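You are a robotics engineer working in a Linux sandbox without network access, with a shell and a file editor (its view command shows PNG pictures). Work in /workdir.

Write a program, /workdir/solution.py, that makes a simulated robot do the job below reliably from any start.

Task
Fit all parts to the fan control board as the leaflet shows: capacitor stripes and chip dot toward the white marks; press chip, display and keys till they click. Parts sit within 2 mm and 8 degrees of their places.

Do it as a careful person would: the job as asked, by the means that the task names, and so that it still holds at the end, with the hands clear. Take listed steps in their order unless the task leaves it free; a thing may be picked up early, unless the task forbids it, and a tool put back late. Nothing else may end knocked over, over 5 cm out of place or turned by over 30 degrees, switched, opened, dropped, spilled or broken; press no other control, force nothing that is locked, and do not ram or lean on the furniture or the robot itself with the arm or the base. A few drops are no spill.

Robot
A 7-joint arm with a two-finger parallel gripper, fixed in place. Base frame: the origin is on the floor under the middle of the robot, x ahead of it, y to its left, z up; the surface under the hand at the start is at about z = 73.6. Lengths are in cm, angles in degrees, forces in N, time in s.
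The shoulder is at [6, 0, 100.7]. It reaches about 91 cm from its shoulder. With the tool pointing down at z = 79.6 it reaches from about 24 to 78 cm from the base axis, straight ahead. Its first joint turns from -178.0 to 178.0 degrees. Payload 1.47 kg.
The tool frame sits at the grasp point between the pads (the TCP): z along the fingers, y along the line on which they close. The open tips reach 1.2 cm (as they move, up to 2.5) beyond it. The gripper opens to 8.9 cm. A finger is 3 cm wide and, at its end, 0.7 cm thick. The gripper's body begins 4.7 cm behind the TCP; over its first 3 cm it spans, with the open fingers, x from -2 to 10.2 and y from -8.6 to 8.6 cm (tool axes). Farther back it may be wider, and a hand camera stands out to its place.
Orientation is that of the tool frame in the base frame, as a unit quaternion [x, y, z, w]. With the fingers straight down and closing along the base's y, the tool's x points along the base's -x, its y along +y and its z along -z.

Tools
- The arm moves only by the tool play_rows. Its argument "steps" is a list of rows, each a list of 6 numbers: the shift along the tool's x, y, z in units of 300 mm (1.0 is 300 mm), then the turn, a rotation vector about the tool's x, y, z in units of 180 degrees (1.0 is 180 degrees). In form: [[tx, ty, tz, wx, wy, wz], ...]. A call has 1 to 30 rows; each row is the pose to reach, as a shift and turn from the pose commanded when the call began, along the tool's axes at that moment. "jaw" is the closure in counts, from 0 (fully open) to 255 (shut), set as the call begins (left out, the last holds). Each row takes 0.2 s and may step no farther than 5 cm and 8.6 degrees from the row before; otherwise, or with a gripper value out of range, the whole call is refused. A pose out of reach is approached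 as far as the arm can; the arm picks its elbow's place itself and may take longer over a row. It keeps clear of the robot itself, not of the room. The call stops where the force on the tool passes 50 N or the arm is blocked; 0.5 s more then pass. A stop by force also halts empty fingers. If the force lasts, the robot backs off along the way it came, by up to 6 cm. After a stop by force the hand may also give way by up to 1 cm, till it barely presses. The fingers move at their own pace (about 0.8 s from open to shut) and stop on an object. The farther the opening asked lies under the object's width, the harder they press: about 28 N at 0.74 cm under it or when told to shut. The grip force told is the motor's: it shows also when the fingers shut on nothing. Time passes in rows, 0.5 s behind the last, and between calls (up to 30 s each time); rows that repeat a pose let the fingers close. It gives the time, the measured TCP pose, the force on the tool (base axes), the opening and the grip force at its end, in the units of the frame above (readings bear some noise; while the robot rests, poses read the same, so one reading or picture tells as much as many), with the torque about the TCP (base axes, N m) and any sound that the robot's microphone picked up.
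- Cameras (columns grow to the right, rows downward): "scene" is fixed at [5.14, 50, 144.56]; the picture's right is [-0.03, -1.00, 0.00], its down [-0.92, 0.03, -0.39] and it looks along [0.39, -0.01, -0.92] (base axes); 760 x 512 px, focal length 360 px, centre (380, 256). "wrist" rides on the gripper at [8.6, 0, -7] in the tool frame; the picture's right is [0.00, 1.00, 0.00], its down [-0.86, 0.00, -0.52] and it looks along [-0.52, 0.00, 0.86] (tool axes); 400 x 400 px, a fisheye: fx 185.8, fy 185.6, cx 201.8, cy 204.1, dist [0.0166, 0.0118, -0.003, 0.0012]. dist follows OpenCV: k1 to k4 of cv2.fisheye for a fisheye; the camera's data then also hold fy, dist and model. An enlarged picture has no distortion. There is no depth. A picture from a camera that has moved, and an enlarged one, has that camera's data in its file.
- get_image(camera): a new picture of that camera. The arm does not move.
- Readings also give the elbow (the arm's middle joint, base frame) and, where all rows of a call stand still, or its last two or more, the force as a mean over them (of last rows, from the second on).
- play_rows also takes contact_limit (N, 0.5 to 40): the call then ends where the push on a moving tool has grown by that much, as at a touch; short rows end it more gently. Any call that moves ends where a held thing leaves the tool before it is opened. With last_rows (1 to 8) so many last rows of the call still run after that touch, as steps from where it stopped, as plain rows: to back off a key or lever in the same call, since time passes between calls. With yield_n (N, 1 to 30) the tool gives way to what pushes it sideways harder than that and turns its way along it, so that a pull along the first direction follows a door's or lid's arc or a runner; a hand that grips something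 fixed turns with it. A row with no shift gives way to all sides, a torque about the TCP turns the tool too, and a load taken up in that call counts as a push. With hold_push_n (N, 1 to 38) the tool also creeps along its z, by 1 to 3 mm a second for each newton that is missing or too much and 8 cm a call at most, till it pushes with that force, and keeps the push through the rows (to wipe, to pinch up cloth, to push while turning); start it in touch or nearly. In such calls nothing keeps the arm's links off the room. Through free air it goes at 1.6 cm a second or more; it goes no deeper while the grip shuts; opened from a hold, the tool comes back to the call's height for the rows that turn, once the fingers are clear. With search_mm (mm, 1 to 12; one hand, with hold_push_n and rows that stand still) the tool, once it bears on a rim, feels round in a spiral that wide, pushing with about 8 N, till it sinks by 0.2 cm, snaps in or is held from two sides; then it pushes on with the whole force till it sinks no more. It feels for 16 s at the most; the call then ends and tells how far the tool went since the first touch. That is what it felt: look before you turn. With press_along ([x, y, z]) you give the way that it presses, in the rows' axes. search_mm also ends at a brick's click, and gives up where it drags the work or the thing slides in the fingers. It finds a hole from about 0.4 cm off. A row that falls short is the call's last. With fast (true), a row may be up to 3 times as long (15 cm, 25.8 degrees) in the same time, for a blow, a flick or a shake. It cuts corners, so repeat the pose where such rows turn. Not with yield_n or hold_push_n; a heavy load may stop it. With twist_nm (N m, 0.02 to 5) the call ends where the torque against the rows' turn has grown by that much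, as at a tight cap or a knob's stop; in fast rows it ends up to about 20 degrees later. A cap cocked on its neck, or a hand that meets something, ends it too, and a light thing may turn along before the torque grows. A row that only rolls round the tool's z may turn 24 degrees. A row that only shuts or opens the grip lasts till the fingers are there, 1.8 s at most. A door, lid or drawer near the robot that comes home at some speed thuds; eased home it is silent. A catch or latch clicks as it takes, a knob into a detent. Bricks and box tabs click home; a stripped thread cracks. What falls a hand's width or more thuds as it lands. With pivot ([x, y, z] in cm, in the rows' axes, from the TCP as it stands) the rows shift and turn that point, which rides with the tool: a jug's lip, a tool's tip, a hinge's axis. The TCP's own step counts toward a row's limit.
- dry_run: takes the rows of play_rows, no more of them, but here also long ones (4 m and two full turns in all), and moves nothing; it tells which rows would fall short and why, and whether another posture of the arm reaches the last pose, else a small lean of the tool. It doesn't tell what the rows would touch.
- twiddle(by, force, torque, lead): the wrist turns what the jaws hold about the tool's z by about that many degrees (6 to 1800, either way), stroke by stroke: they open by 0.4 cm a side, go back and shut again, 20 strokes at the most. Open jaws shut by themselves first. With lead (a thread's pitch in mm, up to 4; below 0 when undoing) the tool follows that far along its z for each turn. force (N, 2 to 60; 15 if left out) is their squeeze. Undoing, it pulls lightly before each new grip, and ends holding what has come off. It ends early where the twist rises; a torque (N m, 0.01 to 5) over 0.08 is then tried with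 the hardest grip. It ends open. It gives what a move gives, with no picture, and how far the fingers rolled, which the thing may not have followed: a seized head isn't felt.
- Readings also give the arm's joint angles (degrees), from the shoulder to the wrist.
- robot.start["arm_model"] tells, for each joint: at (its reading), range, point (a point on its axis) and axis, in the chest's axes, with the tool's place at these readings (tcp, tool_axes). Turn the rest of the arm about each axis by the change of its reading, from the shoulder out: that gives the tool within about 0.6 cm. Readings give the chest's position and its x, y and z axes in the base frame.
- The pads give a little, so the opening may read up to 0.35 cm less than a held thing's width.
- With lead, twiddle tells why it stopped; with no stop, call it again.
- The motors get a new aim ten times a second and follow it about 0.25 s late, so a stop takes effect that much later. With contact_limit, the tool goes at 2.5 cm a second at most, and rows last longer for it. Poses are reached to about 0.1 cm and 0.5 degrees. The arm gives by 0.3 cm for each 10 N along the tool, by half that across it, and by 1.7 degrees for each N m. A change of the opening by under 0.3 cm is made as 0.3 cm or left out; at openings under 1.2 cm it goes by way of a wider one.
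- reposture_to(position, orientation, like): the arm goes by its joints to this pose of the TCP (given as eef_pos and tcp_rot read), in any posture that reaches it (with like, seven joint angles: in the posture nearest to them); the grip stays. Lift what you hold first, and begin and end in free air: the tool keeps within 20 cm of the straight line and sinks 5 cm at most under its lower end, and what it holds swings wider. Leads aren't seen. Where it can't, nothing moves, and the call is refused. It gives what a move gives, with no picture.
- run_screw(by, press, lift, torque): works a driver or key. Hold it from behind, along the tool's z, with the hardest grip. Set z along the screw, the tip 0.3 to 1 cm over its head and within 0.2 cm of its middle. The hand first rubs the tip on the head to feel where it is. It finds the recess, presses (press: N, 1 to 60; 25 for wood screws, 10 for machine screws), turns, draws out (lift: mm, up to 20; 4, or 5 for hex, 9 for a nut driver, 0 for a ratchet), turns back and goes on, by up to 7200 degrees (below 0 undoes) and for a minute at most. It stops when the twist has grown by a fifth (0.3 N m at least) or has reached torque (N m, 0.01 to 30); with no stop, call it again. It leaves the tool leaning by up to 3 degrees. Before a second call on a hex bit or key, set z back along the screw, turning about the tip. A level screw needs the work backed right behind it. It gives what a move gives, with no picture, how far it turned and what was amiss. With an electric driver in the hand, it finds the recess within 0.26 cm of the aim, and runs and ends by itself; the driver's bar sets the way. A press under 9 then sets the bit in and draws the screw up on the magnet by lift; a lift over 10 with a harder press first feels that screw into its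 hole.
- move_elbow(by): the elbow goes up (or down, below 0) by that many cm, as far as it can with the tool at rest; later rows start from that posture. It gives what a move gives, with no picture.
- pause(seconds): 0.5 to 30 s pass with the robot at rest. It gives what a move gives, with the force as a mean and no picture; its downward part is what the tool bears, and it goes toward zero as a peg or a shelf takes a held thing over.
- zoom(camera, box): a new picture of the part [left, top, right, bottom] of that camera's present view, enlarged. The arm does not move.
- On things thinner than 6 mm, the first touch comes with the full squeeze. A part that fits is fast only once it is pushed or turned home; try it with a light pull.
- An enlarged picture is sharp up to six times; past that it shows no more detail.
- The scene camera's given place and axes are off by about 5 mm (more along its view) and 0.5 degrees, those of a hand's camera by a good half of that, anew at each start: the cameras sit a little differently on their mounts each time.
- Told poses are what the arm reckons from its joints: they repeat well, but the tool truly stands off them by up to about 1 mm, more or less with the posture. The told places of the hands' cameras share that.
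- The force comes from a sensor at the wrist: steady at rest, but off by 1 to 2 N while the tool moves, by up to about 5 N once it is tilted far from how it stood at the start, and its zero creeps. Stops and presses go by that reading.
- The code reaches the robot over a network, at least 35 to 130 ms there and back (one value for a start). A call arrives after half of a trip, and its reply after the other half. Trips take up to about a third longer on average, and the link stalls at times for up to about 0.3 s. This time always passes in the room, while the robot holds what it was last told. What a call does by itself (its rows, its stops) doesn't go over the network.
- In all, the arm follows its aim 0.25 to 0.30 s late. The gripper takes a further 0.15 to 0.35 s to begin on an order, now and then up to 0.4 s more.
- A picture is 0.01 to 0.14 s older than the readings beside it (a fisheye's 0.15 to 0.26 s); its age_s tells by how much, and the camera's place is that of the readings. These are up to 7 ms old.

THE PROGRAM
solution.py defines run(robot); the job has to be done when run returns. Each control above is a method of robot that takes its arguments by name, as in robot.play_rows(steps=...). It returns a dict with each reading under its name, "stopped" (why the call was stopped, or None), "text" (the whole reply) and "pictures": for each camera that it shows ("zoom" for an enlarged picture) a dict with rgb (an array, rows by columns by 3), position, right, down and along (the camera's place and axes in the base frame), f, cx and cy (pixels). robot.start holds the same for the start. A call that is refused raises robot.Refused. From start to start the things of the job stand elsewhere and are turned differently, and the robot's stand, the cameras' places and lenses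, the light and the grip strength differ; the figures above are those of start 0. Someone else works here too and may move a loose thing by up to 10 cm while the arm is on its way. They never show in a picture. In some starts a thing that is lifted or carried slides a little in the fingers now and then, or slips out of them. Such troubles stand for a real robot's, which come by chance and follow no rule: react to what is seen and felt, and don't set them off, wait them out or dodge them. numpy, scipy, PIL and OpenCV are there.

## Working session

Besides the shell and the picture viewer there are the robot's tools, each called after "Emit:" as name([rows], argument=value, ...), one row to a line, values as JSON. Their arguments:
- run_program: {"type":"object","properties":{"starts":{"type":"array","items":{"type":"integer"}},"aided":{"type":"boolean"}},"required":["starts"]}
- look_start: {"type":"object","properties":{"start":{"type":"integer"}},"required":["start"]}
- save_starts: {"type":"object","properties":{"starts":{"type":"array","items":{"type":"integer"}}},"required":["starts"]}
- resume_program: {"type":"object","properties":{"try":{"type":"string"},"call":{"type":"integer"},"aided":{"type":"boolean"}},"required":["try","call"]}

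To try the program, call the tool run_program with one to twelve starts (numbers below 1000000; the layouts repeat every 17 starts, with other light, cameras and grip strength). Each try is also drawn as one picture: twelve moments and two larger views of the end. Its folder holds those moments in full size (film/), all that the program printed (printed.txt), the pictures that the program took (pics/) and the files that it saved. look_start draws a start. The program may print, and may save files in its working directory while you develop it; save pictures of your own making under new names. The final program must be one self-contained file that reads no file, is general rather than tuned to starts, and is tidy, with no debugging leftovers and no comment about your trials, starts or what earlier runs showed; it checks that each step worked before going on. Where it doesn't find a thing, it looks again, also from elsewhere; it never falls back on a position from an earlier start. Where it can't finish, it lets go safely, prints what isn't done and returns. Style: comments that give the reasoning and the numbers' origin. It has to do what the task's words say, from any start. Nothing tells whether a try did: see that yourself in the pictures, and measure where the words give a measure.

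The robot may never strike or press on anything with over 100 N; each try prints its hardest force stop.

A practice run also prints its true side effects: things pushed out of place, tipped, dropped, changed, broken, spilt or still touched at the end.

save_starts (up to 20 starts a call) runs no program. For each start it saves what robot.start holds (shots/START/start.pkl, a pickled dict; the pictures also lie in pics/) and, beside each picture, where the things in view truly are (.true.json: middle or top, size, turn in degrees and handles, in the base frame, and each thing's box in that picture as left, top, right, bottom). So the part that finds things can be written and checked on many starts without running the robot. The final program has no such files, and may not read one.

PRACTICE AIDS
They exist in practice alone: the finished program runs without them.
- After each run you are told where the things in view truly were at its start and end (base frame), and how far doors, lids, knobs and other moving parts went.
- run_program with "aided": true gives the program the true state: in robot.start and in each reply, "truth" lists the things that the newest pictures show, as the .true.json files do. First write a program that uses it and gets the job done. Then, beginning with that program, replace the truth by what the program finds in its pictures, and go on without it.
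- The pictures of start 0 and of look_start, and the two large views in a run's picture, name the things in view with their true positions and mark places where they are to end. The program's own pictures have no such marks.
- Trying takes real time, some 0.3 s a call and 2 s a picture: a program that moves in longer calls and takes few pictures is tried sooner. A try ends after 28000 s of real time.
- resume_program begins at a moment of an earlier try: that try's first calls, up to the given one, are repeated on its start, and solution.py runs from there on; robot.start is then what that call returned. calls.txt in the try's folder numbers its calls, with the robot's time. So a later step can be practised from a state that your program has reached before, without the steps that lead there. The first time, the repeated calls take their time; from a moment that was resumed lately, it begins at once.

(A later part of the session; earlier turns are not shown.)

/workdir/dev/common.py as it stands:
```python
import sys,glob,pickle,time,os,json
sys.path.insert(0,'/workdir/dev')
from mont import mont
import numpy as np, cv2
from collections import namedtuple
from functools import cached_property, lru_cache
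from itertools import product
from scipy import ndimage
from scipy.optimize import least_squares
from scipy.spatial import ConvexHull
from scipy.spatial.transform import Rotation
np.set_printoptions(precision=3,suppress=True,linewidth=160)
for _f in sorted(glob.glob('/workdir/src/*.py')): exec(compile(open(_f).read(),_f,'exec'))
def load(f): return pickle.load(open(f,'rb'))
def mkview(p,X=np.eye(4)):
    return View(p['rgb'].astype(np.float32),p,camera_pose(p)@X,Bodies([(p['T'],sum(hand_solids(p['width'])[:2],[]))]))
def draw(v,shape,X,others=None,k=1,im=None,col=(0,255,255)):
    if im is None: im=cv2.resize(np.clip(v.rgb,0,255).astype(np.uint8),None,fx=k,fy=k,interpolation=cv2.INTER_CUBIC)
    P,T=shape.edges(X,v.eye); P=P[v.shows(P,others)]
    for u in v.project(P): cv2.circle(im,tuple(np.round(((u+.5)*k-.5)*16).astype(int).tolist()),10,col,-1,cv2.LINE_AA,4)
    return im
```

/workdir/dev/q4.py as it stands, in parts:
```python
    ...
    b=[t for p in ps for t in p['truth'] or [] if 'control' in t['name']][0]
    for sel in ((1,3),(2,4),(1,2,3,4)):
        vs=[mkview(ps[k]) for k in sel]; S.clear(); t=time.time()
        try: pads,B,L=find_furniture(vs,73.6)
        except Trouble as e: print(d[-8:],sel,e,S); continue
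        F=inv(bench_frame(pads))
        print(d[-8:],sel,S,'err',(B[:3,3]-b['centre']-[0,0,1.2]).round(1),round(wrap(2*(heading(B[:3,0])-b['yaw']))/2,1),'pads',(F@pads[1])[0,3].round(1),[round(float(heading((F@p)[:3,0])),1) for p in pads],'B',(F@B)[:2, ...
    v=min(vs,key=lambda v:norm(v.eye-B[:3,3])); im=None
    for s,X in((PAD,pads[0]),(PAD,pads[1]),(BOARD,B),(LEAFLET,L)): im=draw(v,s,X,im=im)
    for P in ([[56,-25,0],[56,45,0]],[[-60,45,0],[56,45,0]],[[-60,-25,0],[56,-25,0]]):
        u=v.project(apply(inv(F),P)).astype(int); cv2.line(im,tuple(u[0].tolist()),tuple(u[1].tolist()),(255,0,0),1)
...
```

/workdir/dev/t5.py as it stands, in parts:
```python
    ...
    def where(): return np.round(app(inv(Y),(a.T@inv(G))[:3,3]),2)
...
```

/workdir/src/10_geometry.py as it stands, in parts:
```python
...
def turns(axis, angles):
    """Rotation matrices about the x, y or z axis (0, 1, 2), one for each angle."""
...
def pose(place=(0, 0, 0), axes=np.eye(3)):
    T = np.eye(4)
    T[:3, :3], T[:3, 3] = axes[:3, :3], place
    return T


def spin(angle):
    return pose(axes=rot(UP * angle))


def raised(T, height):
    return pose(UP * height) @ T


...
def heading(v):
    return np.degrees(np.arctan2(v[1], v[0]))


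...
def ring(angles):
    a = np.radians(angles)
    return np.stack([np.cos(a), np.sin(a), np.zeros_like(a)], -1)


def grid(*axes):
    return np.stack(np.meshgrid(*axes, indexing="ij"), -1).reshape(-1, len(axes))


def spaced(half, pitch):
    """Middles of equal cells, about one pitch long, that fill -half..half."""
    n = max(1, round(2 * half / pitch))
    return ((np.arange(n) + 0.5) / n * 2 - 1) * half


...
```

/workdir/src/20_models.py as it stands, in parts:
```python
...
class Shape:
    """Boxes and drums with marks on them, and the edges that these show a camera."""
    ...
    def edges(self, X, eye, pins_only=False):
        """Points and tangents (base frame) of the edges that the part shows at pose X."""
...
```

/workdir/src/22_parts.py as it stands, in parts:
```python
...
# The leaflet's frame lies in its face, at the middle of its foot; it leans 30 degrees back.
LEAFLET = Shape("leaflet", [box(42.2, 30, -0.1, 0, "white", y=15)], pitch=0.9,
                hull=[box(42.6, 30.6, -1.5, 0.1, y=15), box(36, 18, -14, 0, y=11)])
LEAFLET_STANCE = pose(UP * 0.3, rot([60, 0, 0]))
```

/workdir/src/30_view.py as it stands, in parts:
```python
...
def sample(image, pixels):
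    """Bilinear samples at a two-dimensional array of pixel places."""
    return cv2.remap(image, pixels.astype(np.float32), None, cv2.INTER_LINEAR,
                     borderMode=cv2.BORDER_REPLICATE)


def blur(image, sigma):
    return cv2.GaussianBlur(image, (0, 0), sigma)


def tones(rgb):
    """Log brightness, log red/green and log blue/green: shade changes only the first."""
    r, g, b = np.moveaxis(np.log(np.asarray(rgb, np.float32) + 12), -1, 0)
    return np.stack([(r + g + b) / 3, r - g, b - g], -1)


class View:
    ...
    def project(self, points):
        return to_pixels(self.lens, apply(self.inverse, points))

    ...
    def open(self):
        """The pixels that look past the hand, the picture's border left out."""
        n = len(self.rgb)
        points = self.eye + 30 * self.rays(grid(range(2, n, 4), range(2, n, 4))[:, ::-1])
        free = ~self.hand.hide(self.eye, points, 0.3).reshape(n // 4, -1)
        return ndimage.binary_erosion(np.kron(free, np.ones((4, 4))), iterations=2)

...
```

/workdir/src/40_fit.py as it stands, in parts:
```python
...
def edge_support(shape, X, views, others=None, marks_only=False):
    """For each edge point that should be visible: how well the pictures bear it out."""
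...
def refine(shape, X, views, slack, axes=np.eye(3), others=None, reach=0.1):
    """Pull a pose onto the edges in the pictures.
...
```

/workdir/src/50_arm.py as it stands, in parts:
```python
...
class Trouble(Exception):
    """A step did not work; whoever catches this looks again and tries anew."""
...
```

View /workdir/v/a.png

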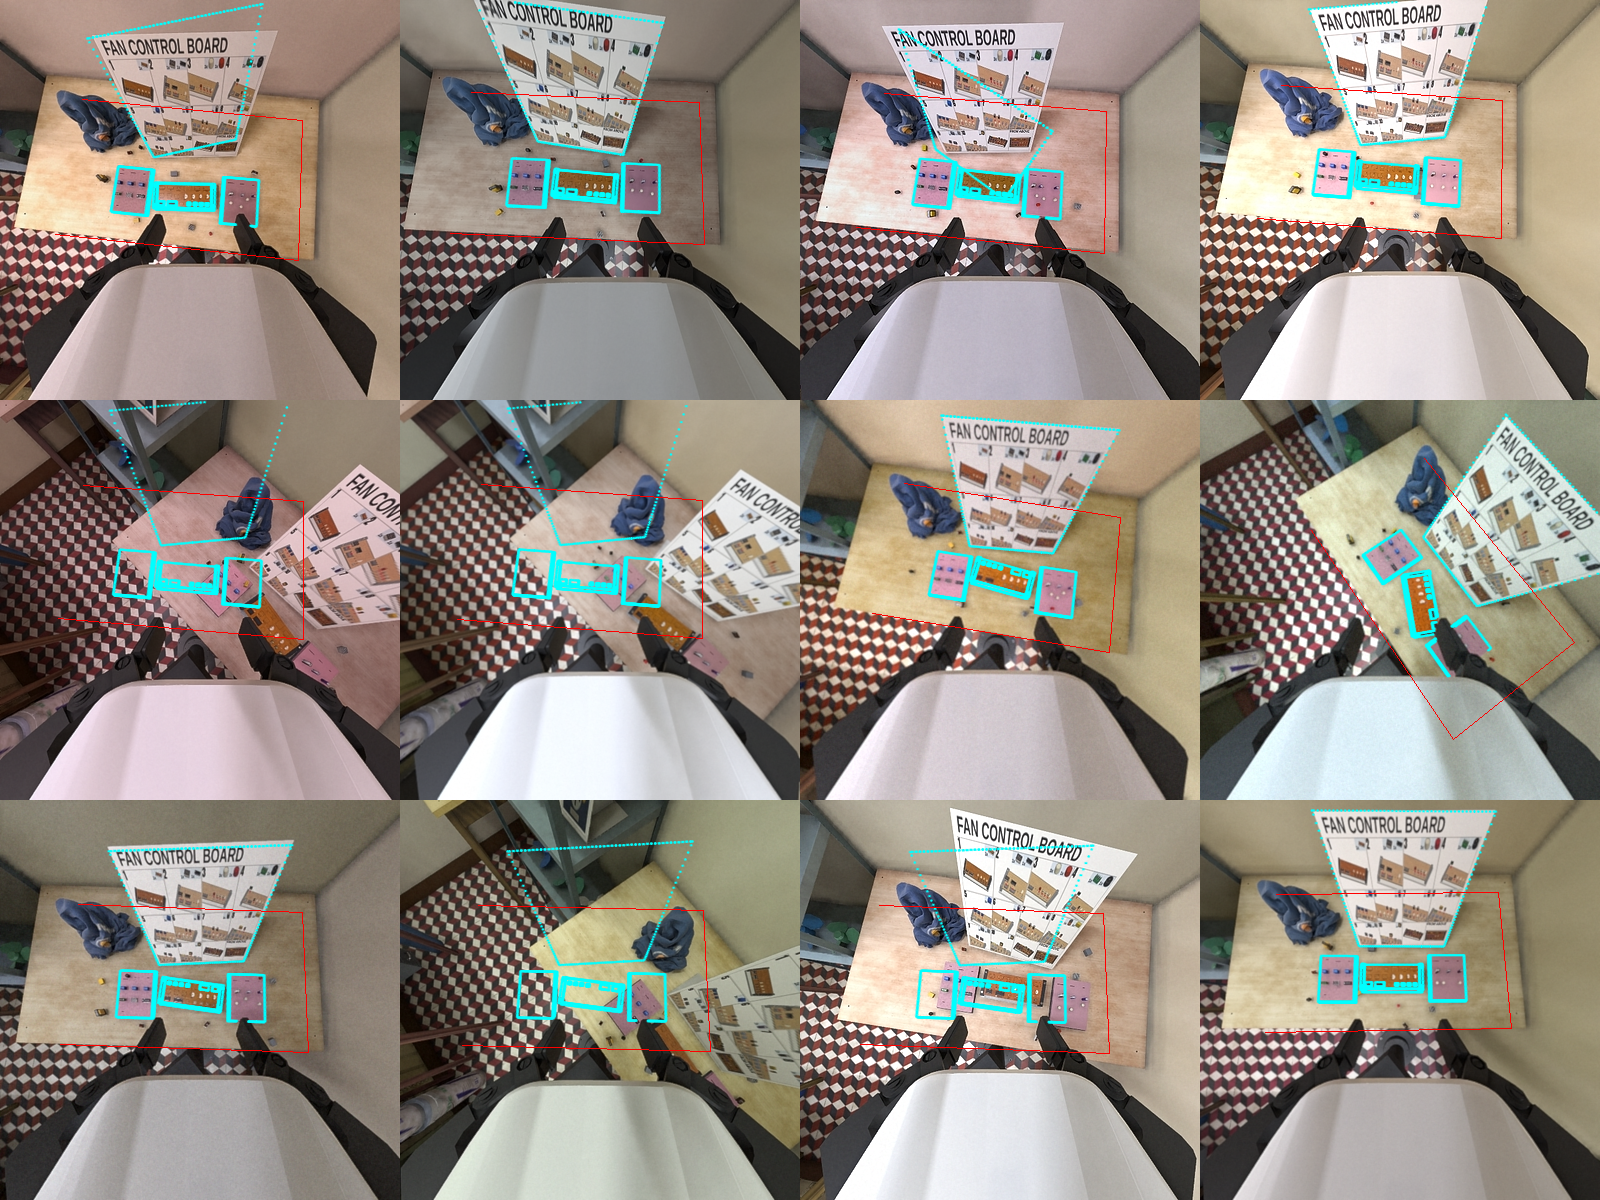

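```bash
cd /workdir && cat > src/60_furniture.py <<'E'


# ---------------------------------------------------------------------------
# Finding the pads, the board and the leaflet in wide views (about 2 pixels per cm)
# ---------------------------------------------------------------------------

PAD_SPACING = 52


def pink(rgb):
    return tones(rgb) @ np.float32([-0.5, 3, 4])


def orange(rgb):
    return tones(rgb) @ np.float32([0, 2, -1.5])


def printed(rgb):
    """Dark print on a pale ground."""
    paper = tones(cv2.morphologyEx(rgb, cv2.MORPH_CLOSE, np.ones((7, 7))))
    return paper @ np.float32([1, -2, 2]) + np.minimum(8 * (paper - tones(rgb))[..., 0], 2.5)


def level_poses(frame, places, yaws):
    """Every pairing of places (x, y) and yaws in a frame."""
    T = np.tile(np.eye(4), (len(places), len(yaws), 1, 1))
    T[..., :3, :3], T[..., :2, 3] = turns(2, yaws), places[:, None]
    return frame @ T.reshape(-1, 4, 4)


def outline_scores(views, trait, shape, poses, gap):
    """For each pose: how much more of a trait lies just inside the shape's top than around it."""
    face, out = shape.solids[0], ring(np.repeat([0, 90, 180, 270], 4))
    along = np.cross(UP, out) * np.tile(spaced(1, 0.5), 4)[:, None]
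    rim = face.centre + (UP + out + along) * face.half
    points = np.vstack([rim - gap * out, rim + gap * out])
    images = [np.where(view.open, blur(trait(view.rgb), gap), np.float32("nan")) for view in views]
    scores = []
    for some in np.array_split(poses, len(poses) // 9000 + 1):
        placed = points @ some[:, :3, :3].transpose(0, 2, 1) + some[:, None, :3, 3]
        total = count = 0
        for view, image in zip(views, images):
            inside, outside = np.split(sample(image, np.clip(view.project(placed), -9, 9999)), 2, 1)
            total = total + np.nan_to_num(np.tanh(inside - outside))
            count = count + np.isfinite(inside - outside)
        sides = (total / np.maximum(count, 1)).reshape(-1, 4, 4).mean(2)
        scores.append(0.7 * sides.mean(1) + 0.3 * sides.min(1))
    return np.concatenate(scores)


def find_outline(views, trait, shape, poses, stance=np.eye(4)):
    """A big flat thing's pose and score: the likeliest rough poses are fitted to the edges."""
    scores = outline_scores(views, trait, shape, poses @ stance, 2.0)
    steps, found = np.arange(-2, 2.1, 0.5), []
    for _ in range(5):
        rough = poses[scores.argmax()]
        scores[norm((poses - rough)[:, :2] * [15, 0, 0, 1], axis=(1, 2)) < 3.5] = -1
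        near = level_poses(rough, grid(steps, steps), np.arange(-4.5, 5, 1.5)) @ stance
        X = near[outline_scores(views, trait, shape, near, 1.0).argmax()]
        X = refine(shape, X, views, [2, 2, 0.5, 0.01, 0.01, 5], reach=shape.pitch * 1.2)
        found.append((X, outline_scores(views, trait, shape, X[None], 1.5)[0]
                      * edge_support(shape, X, views).mean()))
    return max(found, key=lambda entry: entry[1])


def find_board(views, bench):
    """The board's pose, but for a half turn."""
    steps = np.arange(-16, 17, 2.0)
    board, score = find_outline(views, orange, BOARD, level_poses(
        raised(bench, BOARD_HEIGHT), grid(steps, steps), np.arange(0, 180, 6)))
    if score < 0.1:
        raise Trouble("the board is not in sight")
    return board


def find_furniture(views, height):
    """Poses of the two pads, the board between them and the leaflet behind it."""
    benches = np.concatenate([
        level_poses(pose([*SHOULDER[:2], height]) @ spin(azimuth),
                    grid(np.arange(22, 72, 2.5), [0]), np.arange(-130, -49, 5))
        for azimuth in np.arange(-70, 111, 3)])
    sides = [pose([side * PAD_SPACING / 2, 0, 0]) for side in (-1, 1)]
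    scores = [outline_scores(views, pink, PAD, benches @ side, 2.0) for side in sides]
    bench = benches[(sum(scores) + np.minimum(*scores)).argmax()]
    steps = np.arange(-10, 11, 2.0)
    pads, scores = zip(*(find_outline(views, pink, PAD, level_poses(
        bench @ side, grid(steps, steps), np.arange(-24, 25, 6))) for side in sides))
    if min(scores) < 0.15:
        raise Trouble("the two foam pads are not in sight")
    bench = bench_frame(pads)
    leaflet, score = find_outline(views, printed, LEAFLET, level_poses(
        bench, grid(1.5 * steps, steps + 21), np.arange(-24, 25, 4)), LEAFLET_STANCE)
    if score < 0.1:
        raise Trouble("the leaflet is not in sight")
    return list(pads), find_board(views, bench), leaflet


def bench_frame(pads):
    """On the table midway between the pads, x along the table to the right."""
    left, right = (X[:3, 3] for X in pads)
    return pose((left + right) / 2) @ spin(heading(right - left))
E
python3 dev/q4.py
```

```text
2_start0 (1, 3) [0.65, 0.36, 0.25, 0.32] err [ 0.2  0.2 -0.4] 0.3 pads 26.0 [0.3, 1.8] B [-0.9 -0.5] L [ 1.2 19.1] 7.2 0.7
2_start0 (2, 4) [0.6, 0.66, 0.31, 0.38] err [ 0.2  0.3 -0.6] 0.4 pads 26.0 [0.2, 0.2] B [-0.4 -0.2] L [ 1.8 19.3] 8.3 0.7
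2_start0 (1, 2, 3, 4) [0.59, 0.6, 0.29, 0.45] err [ 0.2  0.3 -0.6] 0.3 pads 26.1 [-0.1, -0.1] B [-0.4 -0.3] L [ 1.8 18.9] 7.3 1.3
2_start1 (1, 3) [0.55, 0.46, 0.26, 0.51] err [-0.  -0.2  0.5] -0.7 pads 26.1 [-0.5, 0.1] B [ 0.5 -0.3] L [-3.5 18.2] -6.8 0.7
2_start1 (2, 4) [0.53, 0.57, 0.4, 0.59] err [ 0.  -0.1  0.4] -0.3 pads 26.3 [-0.2, 0.1] B [ 0.7 -0.5] L [-3.2 18.1] -6.5 0.7
2_start1 (1, 2, 3, 4) [0.52, 0.58, 0.36, 0.56] err [ 0.  -0.1  0.5] -0.5 pads 26.2 [-0.1, -0.0] B [ 0.7 -0.5] L [-3.3 18.1] -6.6 1.3
_start10 (1, 3) [0.61, 0.47, 0.29, 0.52] err [ 0.  -0.3  0.2] -0.5 pads 26.0 [-0.5, 0.1] B [0.  1.2] L [-2.8 15.8] 5.6 0.8
_start10 (2, 4) [0.56, 0.58, 0.37, 0.62] err [ 0.  -0.3  0.3] -0.2 pads 25.8 [0.1, 0.3] B [0.1 1.3] L [-2.4 17.7] 5.9 0.8
_start10 (1, 2, 3, 4) [0.58, 0.57, 0.33, 0.59] err [ 0.  -0.3  0.2] -0.4 pads 25.9 [-0.3, 0.3] B [0.1 1.2] L [-2.5 17.8] 5.9 1.3
_start11 (1, 3) [0.54, 0.55, 0.24, 0.52] err [-0.1 -0.4 -0. ] -0.0 pads 26.0 [0.1, 0.2] B [-0.3  0.2] L [ 5.3 19.2] 9.9 0.7
_start11 (2, 4) [0.46, 0.56, 0.37, 0.59] err [-0.  -0.4  0. ] 0.1 pads 26.2 [0.1, -0.0] B [ 0.1 -0.1] L [ 6.1 19. ] 11.6 0.6
_start11 (1, 2, 3, 4) [0.47, 0.54, 0.39, 0.56] err [-0.1 -0.4 -0. ] 0.0 pads 26.2 [0.1, -0.3] B [-0.  -0.1] L [ 5.8 18.5] 9.8 1.3
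_start12 (1, 3) [0.42, 0.37, 0.4, 0.27] err [-0.1 -0.3  0.4] -0.2 pads 26.4 [0.2, 0.6] B [-0.1  2.2] L [-4.6 16.6] 3.4 0.7
_start12 (2, 4) [0.26, 0.18, 0.23, 0.32] err [ 0.  -0.3  0.4] -0.0 pads 27.0 [-1.2, -0.1] B [-0.8  2.2] L [-6.6 16.6] -1.7 0.7
_start12 (1, 2, 3, 4) [0.41, 0.36, 0.34, 0.41] err [-0.  -0.3  0.4] -0.1 pads 26.4 [-0.6, 0.5] B [-0.2  2.4] L [-4.6 16.8] 3.1 1.3
2_start2 (1, 3) [0.42, 0.36, 0.42, 0.24] err [ 0.1 -0.4  0. ] 0.8 pads 26.4 [-0.2, 0.4] B [0.5 1.1] L [-1.2 18.1] 9.8 0.8
2_start2 (2, 4) [0.29, 0.17, 0.28, 0.34] err [ 0.3 -0.3  0.3] 0.6 pads 26.2 [0.2, -0.9] B [0.4 1.2] L [-1.3 18.2] 9.5 0.7
2_start2 (1, 2, 3, 4) [0.4, 0.36, 0.3, 0.38] err [ 0.2 -0.4  0. ] 0.7 pads 26.3 [-0.5, -0.3] B [0.5 1.2] L [-1.1 18.1] 10.3 1.3
2_start3 (1, 3) [0.59, 0.47, 0.41, 0.53] err [ 0.  -0.4 -0.4] 0.3 pads 26.7 [0.0, -0.1] B [-0.3  2.7] L [ 1.8 17.6] 4.3 0.7
2_start3 (2, 4) [0.58, 0.68, 0.45, 0.58] err [ 0.1 -0.3 -0.1] 0.5 pads 26.3 [0.3, 0.7] B [-0.5  2.7] L [ 1.5 17.9] 4.7 0.8
2_start3 (1, 2, 3, 4) [0.58, 0.64, 0.41, 0.55] err [ 0.1 -0.4 -0.2] 0.5 pads 26.3 [0.3, 0.8] B [-0.4  2.7] L [ 1.6 17.7] 4.3 1.4
2_start4 (1, 3) [0.53, 0.41, 0.31, 0.39] err [-0.2 -0.3  0.4] -0.6 pads 26.2 [-0.6, 0.3] B [-0.  -2.2] L [-3.7 16.3] 0.2 0.7
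2_start4 (2, 4) [0.6, 0.3, 0.3, 0.28] err [-0.2 -0.3  0.4] -0.6 pads 26.1 [-0.3, 1.4] B [ 0.5 -2.1] L [-4.5 18.3] -0.2 0.7
2_start4 (1, 2, 3, 4) [0.56, 0.6, 0.31, 0.44] err [-0.2 -0.3  0.4] -0.6 pads 25.8 [-0.5, 0.1] B [ 0.6 -2.1] L [-4.3 18.4] 0.3 1.4
2_start5 (1, 3) [0.48, 0.28, 0.53, 0.34] err [ 0.  -0.3  0.3] 0.1 pads 26.2 [0.0, 0.3] B [-0.   0.7] L [ 4.2 16.7] 4.8 0.7
2_start5 (2, 4) [0.58, 0.59, 0.58, 0.29] err [ 0.1 -0.3  0.3] 0.0 pads 26.2 [0.1, 0.2] B [0.2 0.5] L [ 4.4 16.5] 4.9 0.8
2_start5 (1, 2, 3, 4) [0.58, 0.58, 0.55, 0.41] err [ 0.1 -0.3  0.3] 0.1 pads 26.2 [0.1, 0.2] B [0.1 0.6] L [ 4.3 16.6] 4.8 1.3
2_start6 (1, 3) [0.46, 0.31, 0.44, 0.17] err [-0.1 -0.6  0.8] -0.5 pads 26.1 [-0.0, -0.1] B [-0.6  0.3] L [ 0.1 15.5] -2.3 0.7
2_start6 (2, 4) [0.47, 0.25, 0.48, 0.17] err [ 0.1 -0.7  0.4] 0.6 pads 26.1 [-0.1, -0.1] B [-0.5  0.3] L [ 0.1 15.3] -2.4 0.7
2_start6 (1, 2, 3, 4) [0.67, 0.31, 0.39, 0.4] err [-0.  -0.6  0.6] -0.2 pads 26.0 [-0.4, 0.2] B [-0.6  0.3] L [-0.1 15.5] -3.0 1.3
2_start7 (1, 3) [0.36, 0.39, 0.29, 0.41] err [ 0.2 -0.5 -0.4] -0.6 pads 26.9 [0.3, -0.0] B [-0.9  2.5] L [-5.4 17.4] -10.7 0.8
2_start7 (2, 4) [0.45, 0.5, 0.37, 0.46] err [ 0.4 -0.5 -0. ] -0.2 pads 26.5 [0.5, -0.4] B [-0.8  2.7] L [-4.5 17.7] -7.5 0.8
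2_start7 (1, 2, 3, 4) [0.44, 0.49, 0.37, 0.42] err [ 0.3 -0.5 -0.1] -0.5 pads 26.5 [0.5, -0.6] B [-0.7  2.7] L [-4.5 17.5] -8.0 1.4
2_start8 (1, 3) [0.64, 0.63, 0.26, 0.47] err [-0.2 -0.6  0.2] 0.1 pads 25.9 [-0.3, -0.7] B [-0.4  0.3] L [ 4.1 15.6] -2.2 0.7
2_start8 (2, 4) [0.59, 0.59, 0.36, 0.49] err [-0.2 -0.7  0.3] 0.1 pads 26.1 [-0.8, -0.5] B [ 0.1 -0.1] L [ 4.8 15.3] -0.5 0.7
2_start8 (1, 2, 3, 4) [0.59, 0.61, 0.28, 0.48] err [-0.2 -0.7  0.3] 0.0 pads 26.0 [-0.3, -0.4] B [-0.   0.1] L [ 4.5 16.5] -0.5 1.3
```

```bash
cd /workdir && python3 - <<'E'
s=open('src/22_parts.py').read()
s=s.replace('''LEAFLET = Shape("leaflet", [box(42.2, 30, -0.1, 0, "white", y=15)], pitch=0.9,
                hull=''','''LEAFLET = Shape("leaflet", [box(42.2, 30, -0.1, 0, "white", y=15)], pitch=0.9,
                lines=[([x, 0.8, 0], [x, 27.2, 0]) for x in (-10.1, 0, 10.1)]
                + [([-20, y, 0], [20, y, 0]) for y in (0.8, 9.6, 18.4, 27.2)],
                hull=''')
s+='''TABLE = Shape("table", [box(144, 79, -3, 0, "wood")], pitch=1.5)
# The table stands in a corner of the room.
WALLS = [box(10, 300, -50, 150, x=76), box(300, 10, -50, 150, y=43.5)]
'''
open('src/22_parts.py','w').write(s)
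s=open('src/60_furniture.py').read()
s=s.replace('''def level_poses(''','''def plain(rgb):
    """Bright and even, as neither the floor nor the shade beside the table is."""
    return 2 * tones(cv2.morphologyEx(rgb, cv2.MORPH_OPEN, np.ones((9, 9))))[..., 0]


def level_poses(''')
s=s.replace('''    if score < 0.1:
        raise Trouble("the leaflet is not in sight")
    return list(pads), find_board(views, bench), leaflet
''','''    if score < 0.15:
        raise Trouble("the leaflet is not in sight")
    table, _ = find_outline(views, plain, TABLE, level_poses(
        bench, grid(np.arange(-24, 25, 2), steps + 14), np.arange(-8, 9, 2)))
    return list(pads), find_board(views, bench), leaflet, table
''').replace("Poses of the two pads, the board between them and the leaflet behind it.","Poses of the two pads, the board between them, the leaflet behind it and the table.")
open('src/60_furniture.py','w').write(s)
s=open('dev/q4.py').read()
s=s.replace('pads,B,L=find','pads,B,L,TB=find').replace("((1,3),(2,4),(1,2,3,4))","((1,2,4),(1,3,4))").replace("round(time.time()-t,1))","'T',(F@TB)[:2,3].round(1),round(heading((F@TB)[:3,0]),1))").replace("(LEAFLET,L))","(LEAFLET,L),(TABLE,TB))").replace("for P in ([[56,-25,0],[56,45,0]],[[-60,45,0],[56,45,0]],[[-60,-25,0],[56,-25,0]]):","for P in ():")
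open('dev/q4.py','w').write(s)
E
python3 dev/q4.py | cut -c1-52,110-
```

```text
2_start0 (1, 2, 4) [0.59, 0.62, 0.27, 0.31, 0.37] er] L [ 1.6 19.5] 7.8 T [-9.3 15.7] 0.3
2_start0 (1, 3, 4) [0.64, 0.36, 0.25, 0.26, 0.43] er.4] L [ 1.9 18.6] 7.6 T [-9.  15.9] -0.8
2_start1 (1, 2, 4) [0.51, 0.58, 0.31, 0.29, 0.56] er5] L [-3.2 17.7] -6.3 T [-9.1 15.4] -0.4
2_start1 (1, 3, 4) [0.55, 0.42, 0.27, 0.29, 0.54] er6] L [-3.4 17.3] -6.1 T [-9.4 15.2] -0.1
_start10 (1, 2, 4) [0.54, 0.58, 0.32, 0.35, 0.6] errL [-2.5 17.6] 5.1 T [-9.7 15.9] -0.0
_start10 (1, 3, 4) [0.61, 0.45, 0.25, 0.38, 0.59] er L [-2.3 18. ] 5.5 T [-9.1 15.9] -0.2
_start11 (1, 2, 4) [0.45, 0.55, 0.33, 0.33, 0.56] er2] L [ 6.  18.3] 11.2 T [-9.2 15.6] -0.1
_start11 (1, 3, 4) [0.52, 0.51, 0.27, 0.34, 0.55] erL [ 5.7 19.1] 9.2 T [-9. 16.] -0.6
_start12 (1, 2, 4) [0.28, 0.4, 0.26, 0.21, 0.41] err] L [-4.6 16.8] 3.0 T [-9.4 16. ] 0.1
_start12 (1, 3, 4) [0.38, 0.37, 0.28, 0.26, 0.28] er3] L [-4.8 16.3] 2.8 T [-9.5 15.8] 0.4
2_start2 (1, 2, 4) [0.3, 0.39, 0.24, 0.19, 0.36] errL [-1.7 18. ] 8.9 T [-9.1 15.9] -0.6
2_start2 (1, 3, 4) [0.38, 0.36, 0.26, 0.19, 0.23] erL [-1.3 17.9] 9.9 T [-9.1 16. ] -0.6
2_start3 (1, 2, 4) [0.55, 0.65, 0.33, 0.2, 0.54] errL [ 1.5 17.6] 4.3 T [-9.  15.1] 0.1
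2_start3 (1, 3, 4) [0.62, 0.46, 0.32, 0.09, 0.53] er L [ 1.6 17.5] 4.2 T [-7.9 15.2] 0.2
2_start4 (1, 2, 4) [0.56, 0.62, 0.23, 0.23, 0.3] err] L [-4.2 18.2] 0.4 T [-8.9 15.6] -0.2
2_start4 (1, 3, 4) [0.55, 0.41, 0.21, 0.12, 0.39] er2] L [-4.7 18.3] -0.8 T [-8.1 15.8] -0.5
2_start5 (1, 2, 4) [0.57, 0.59, 0.42, 0.23, 0.27] er [ 4.4 16.5] 4.8 T [-9.5 15.4] 0.3
2_start5 (1, 3, 4) [0.59, 0.27, 0.43, 0.22, 0.4] err[ 4.3 16.6] 4.9 T [-9.  15.5] 0.3
2_start6 (1, 2, 4) [0.49, 0.31, 0.35, 0.28, 0.41] er1] L [-0.  15.4] -2.2 T [-8.1 15.5] -0.3
2_start6 (1, 3, 4) [0.44, 0.31, 0.33, 0.29, 0.17] er.3] L [-0.1 15.4] -2.7 T [-8.4 15.8] -0.2
2_start7 (1, 2, 4) [0.45, 0.49, 0.31, 0.28, 0.41] er7] L [-4.5 17.8] -7.7 T [-9.  15.6] -0.2
2_start7 (1, 3, 4) [0.46, 0.36, 0.34, 0.21, 0.42] er] L [-4.4 17.6] -8.1 T [-7.9 15.4] -0.2
2_start8 (1, 2, 4) [0.57, 0.61, 0.27, 0.25, 0.48] erL [ 4.5 16. ] -0.4 T [-9.7 16. ] -0.1
2_start8 (1, 3, 4) [0.6, 0.6, 0.22, 0.22, 0.47] err  L [ 4.5 16.1] -0.6 T [-8.2 16. ] -0.2
```

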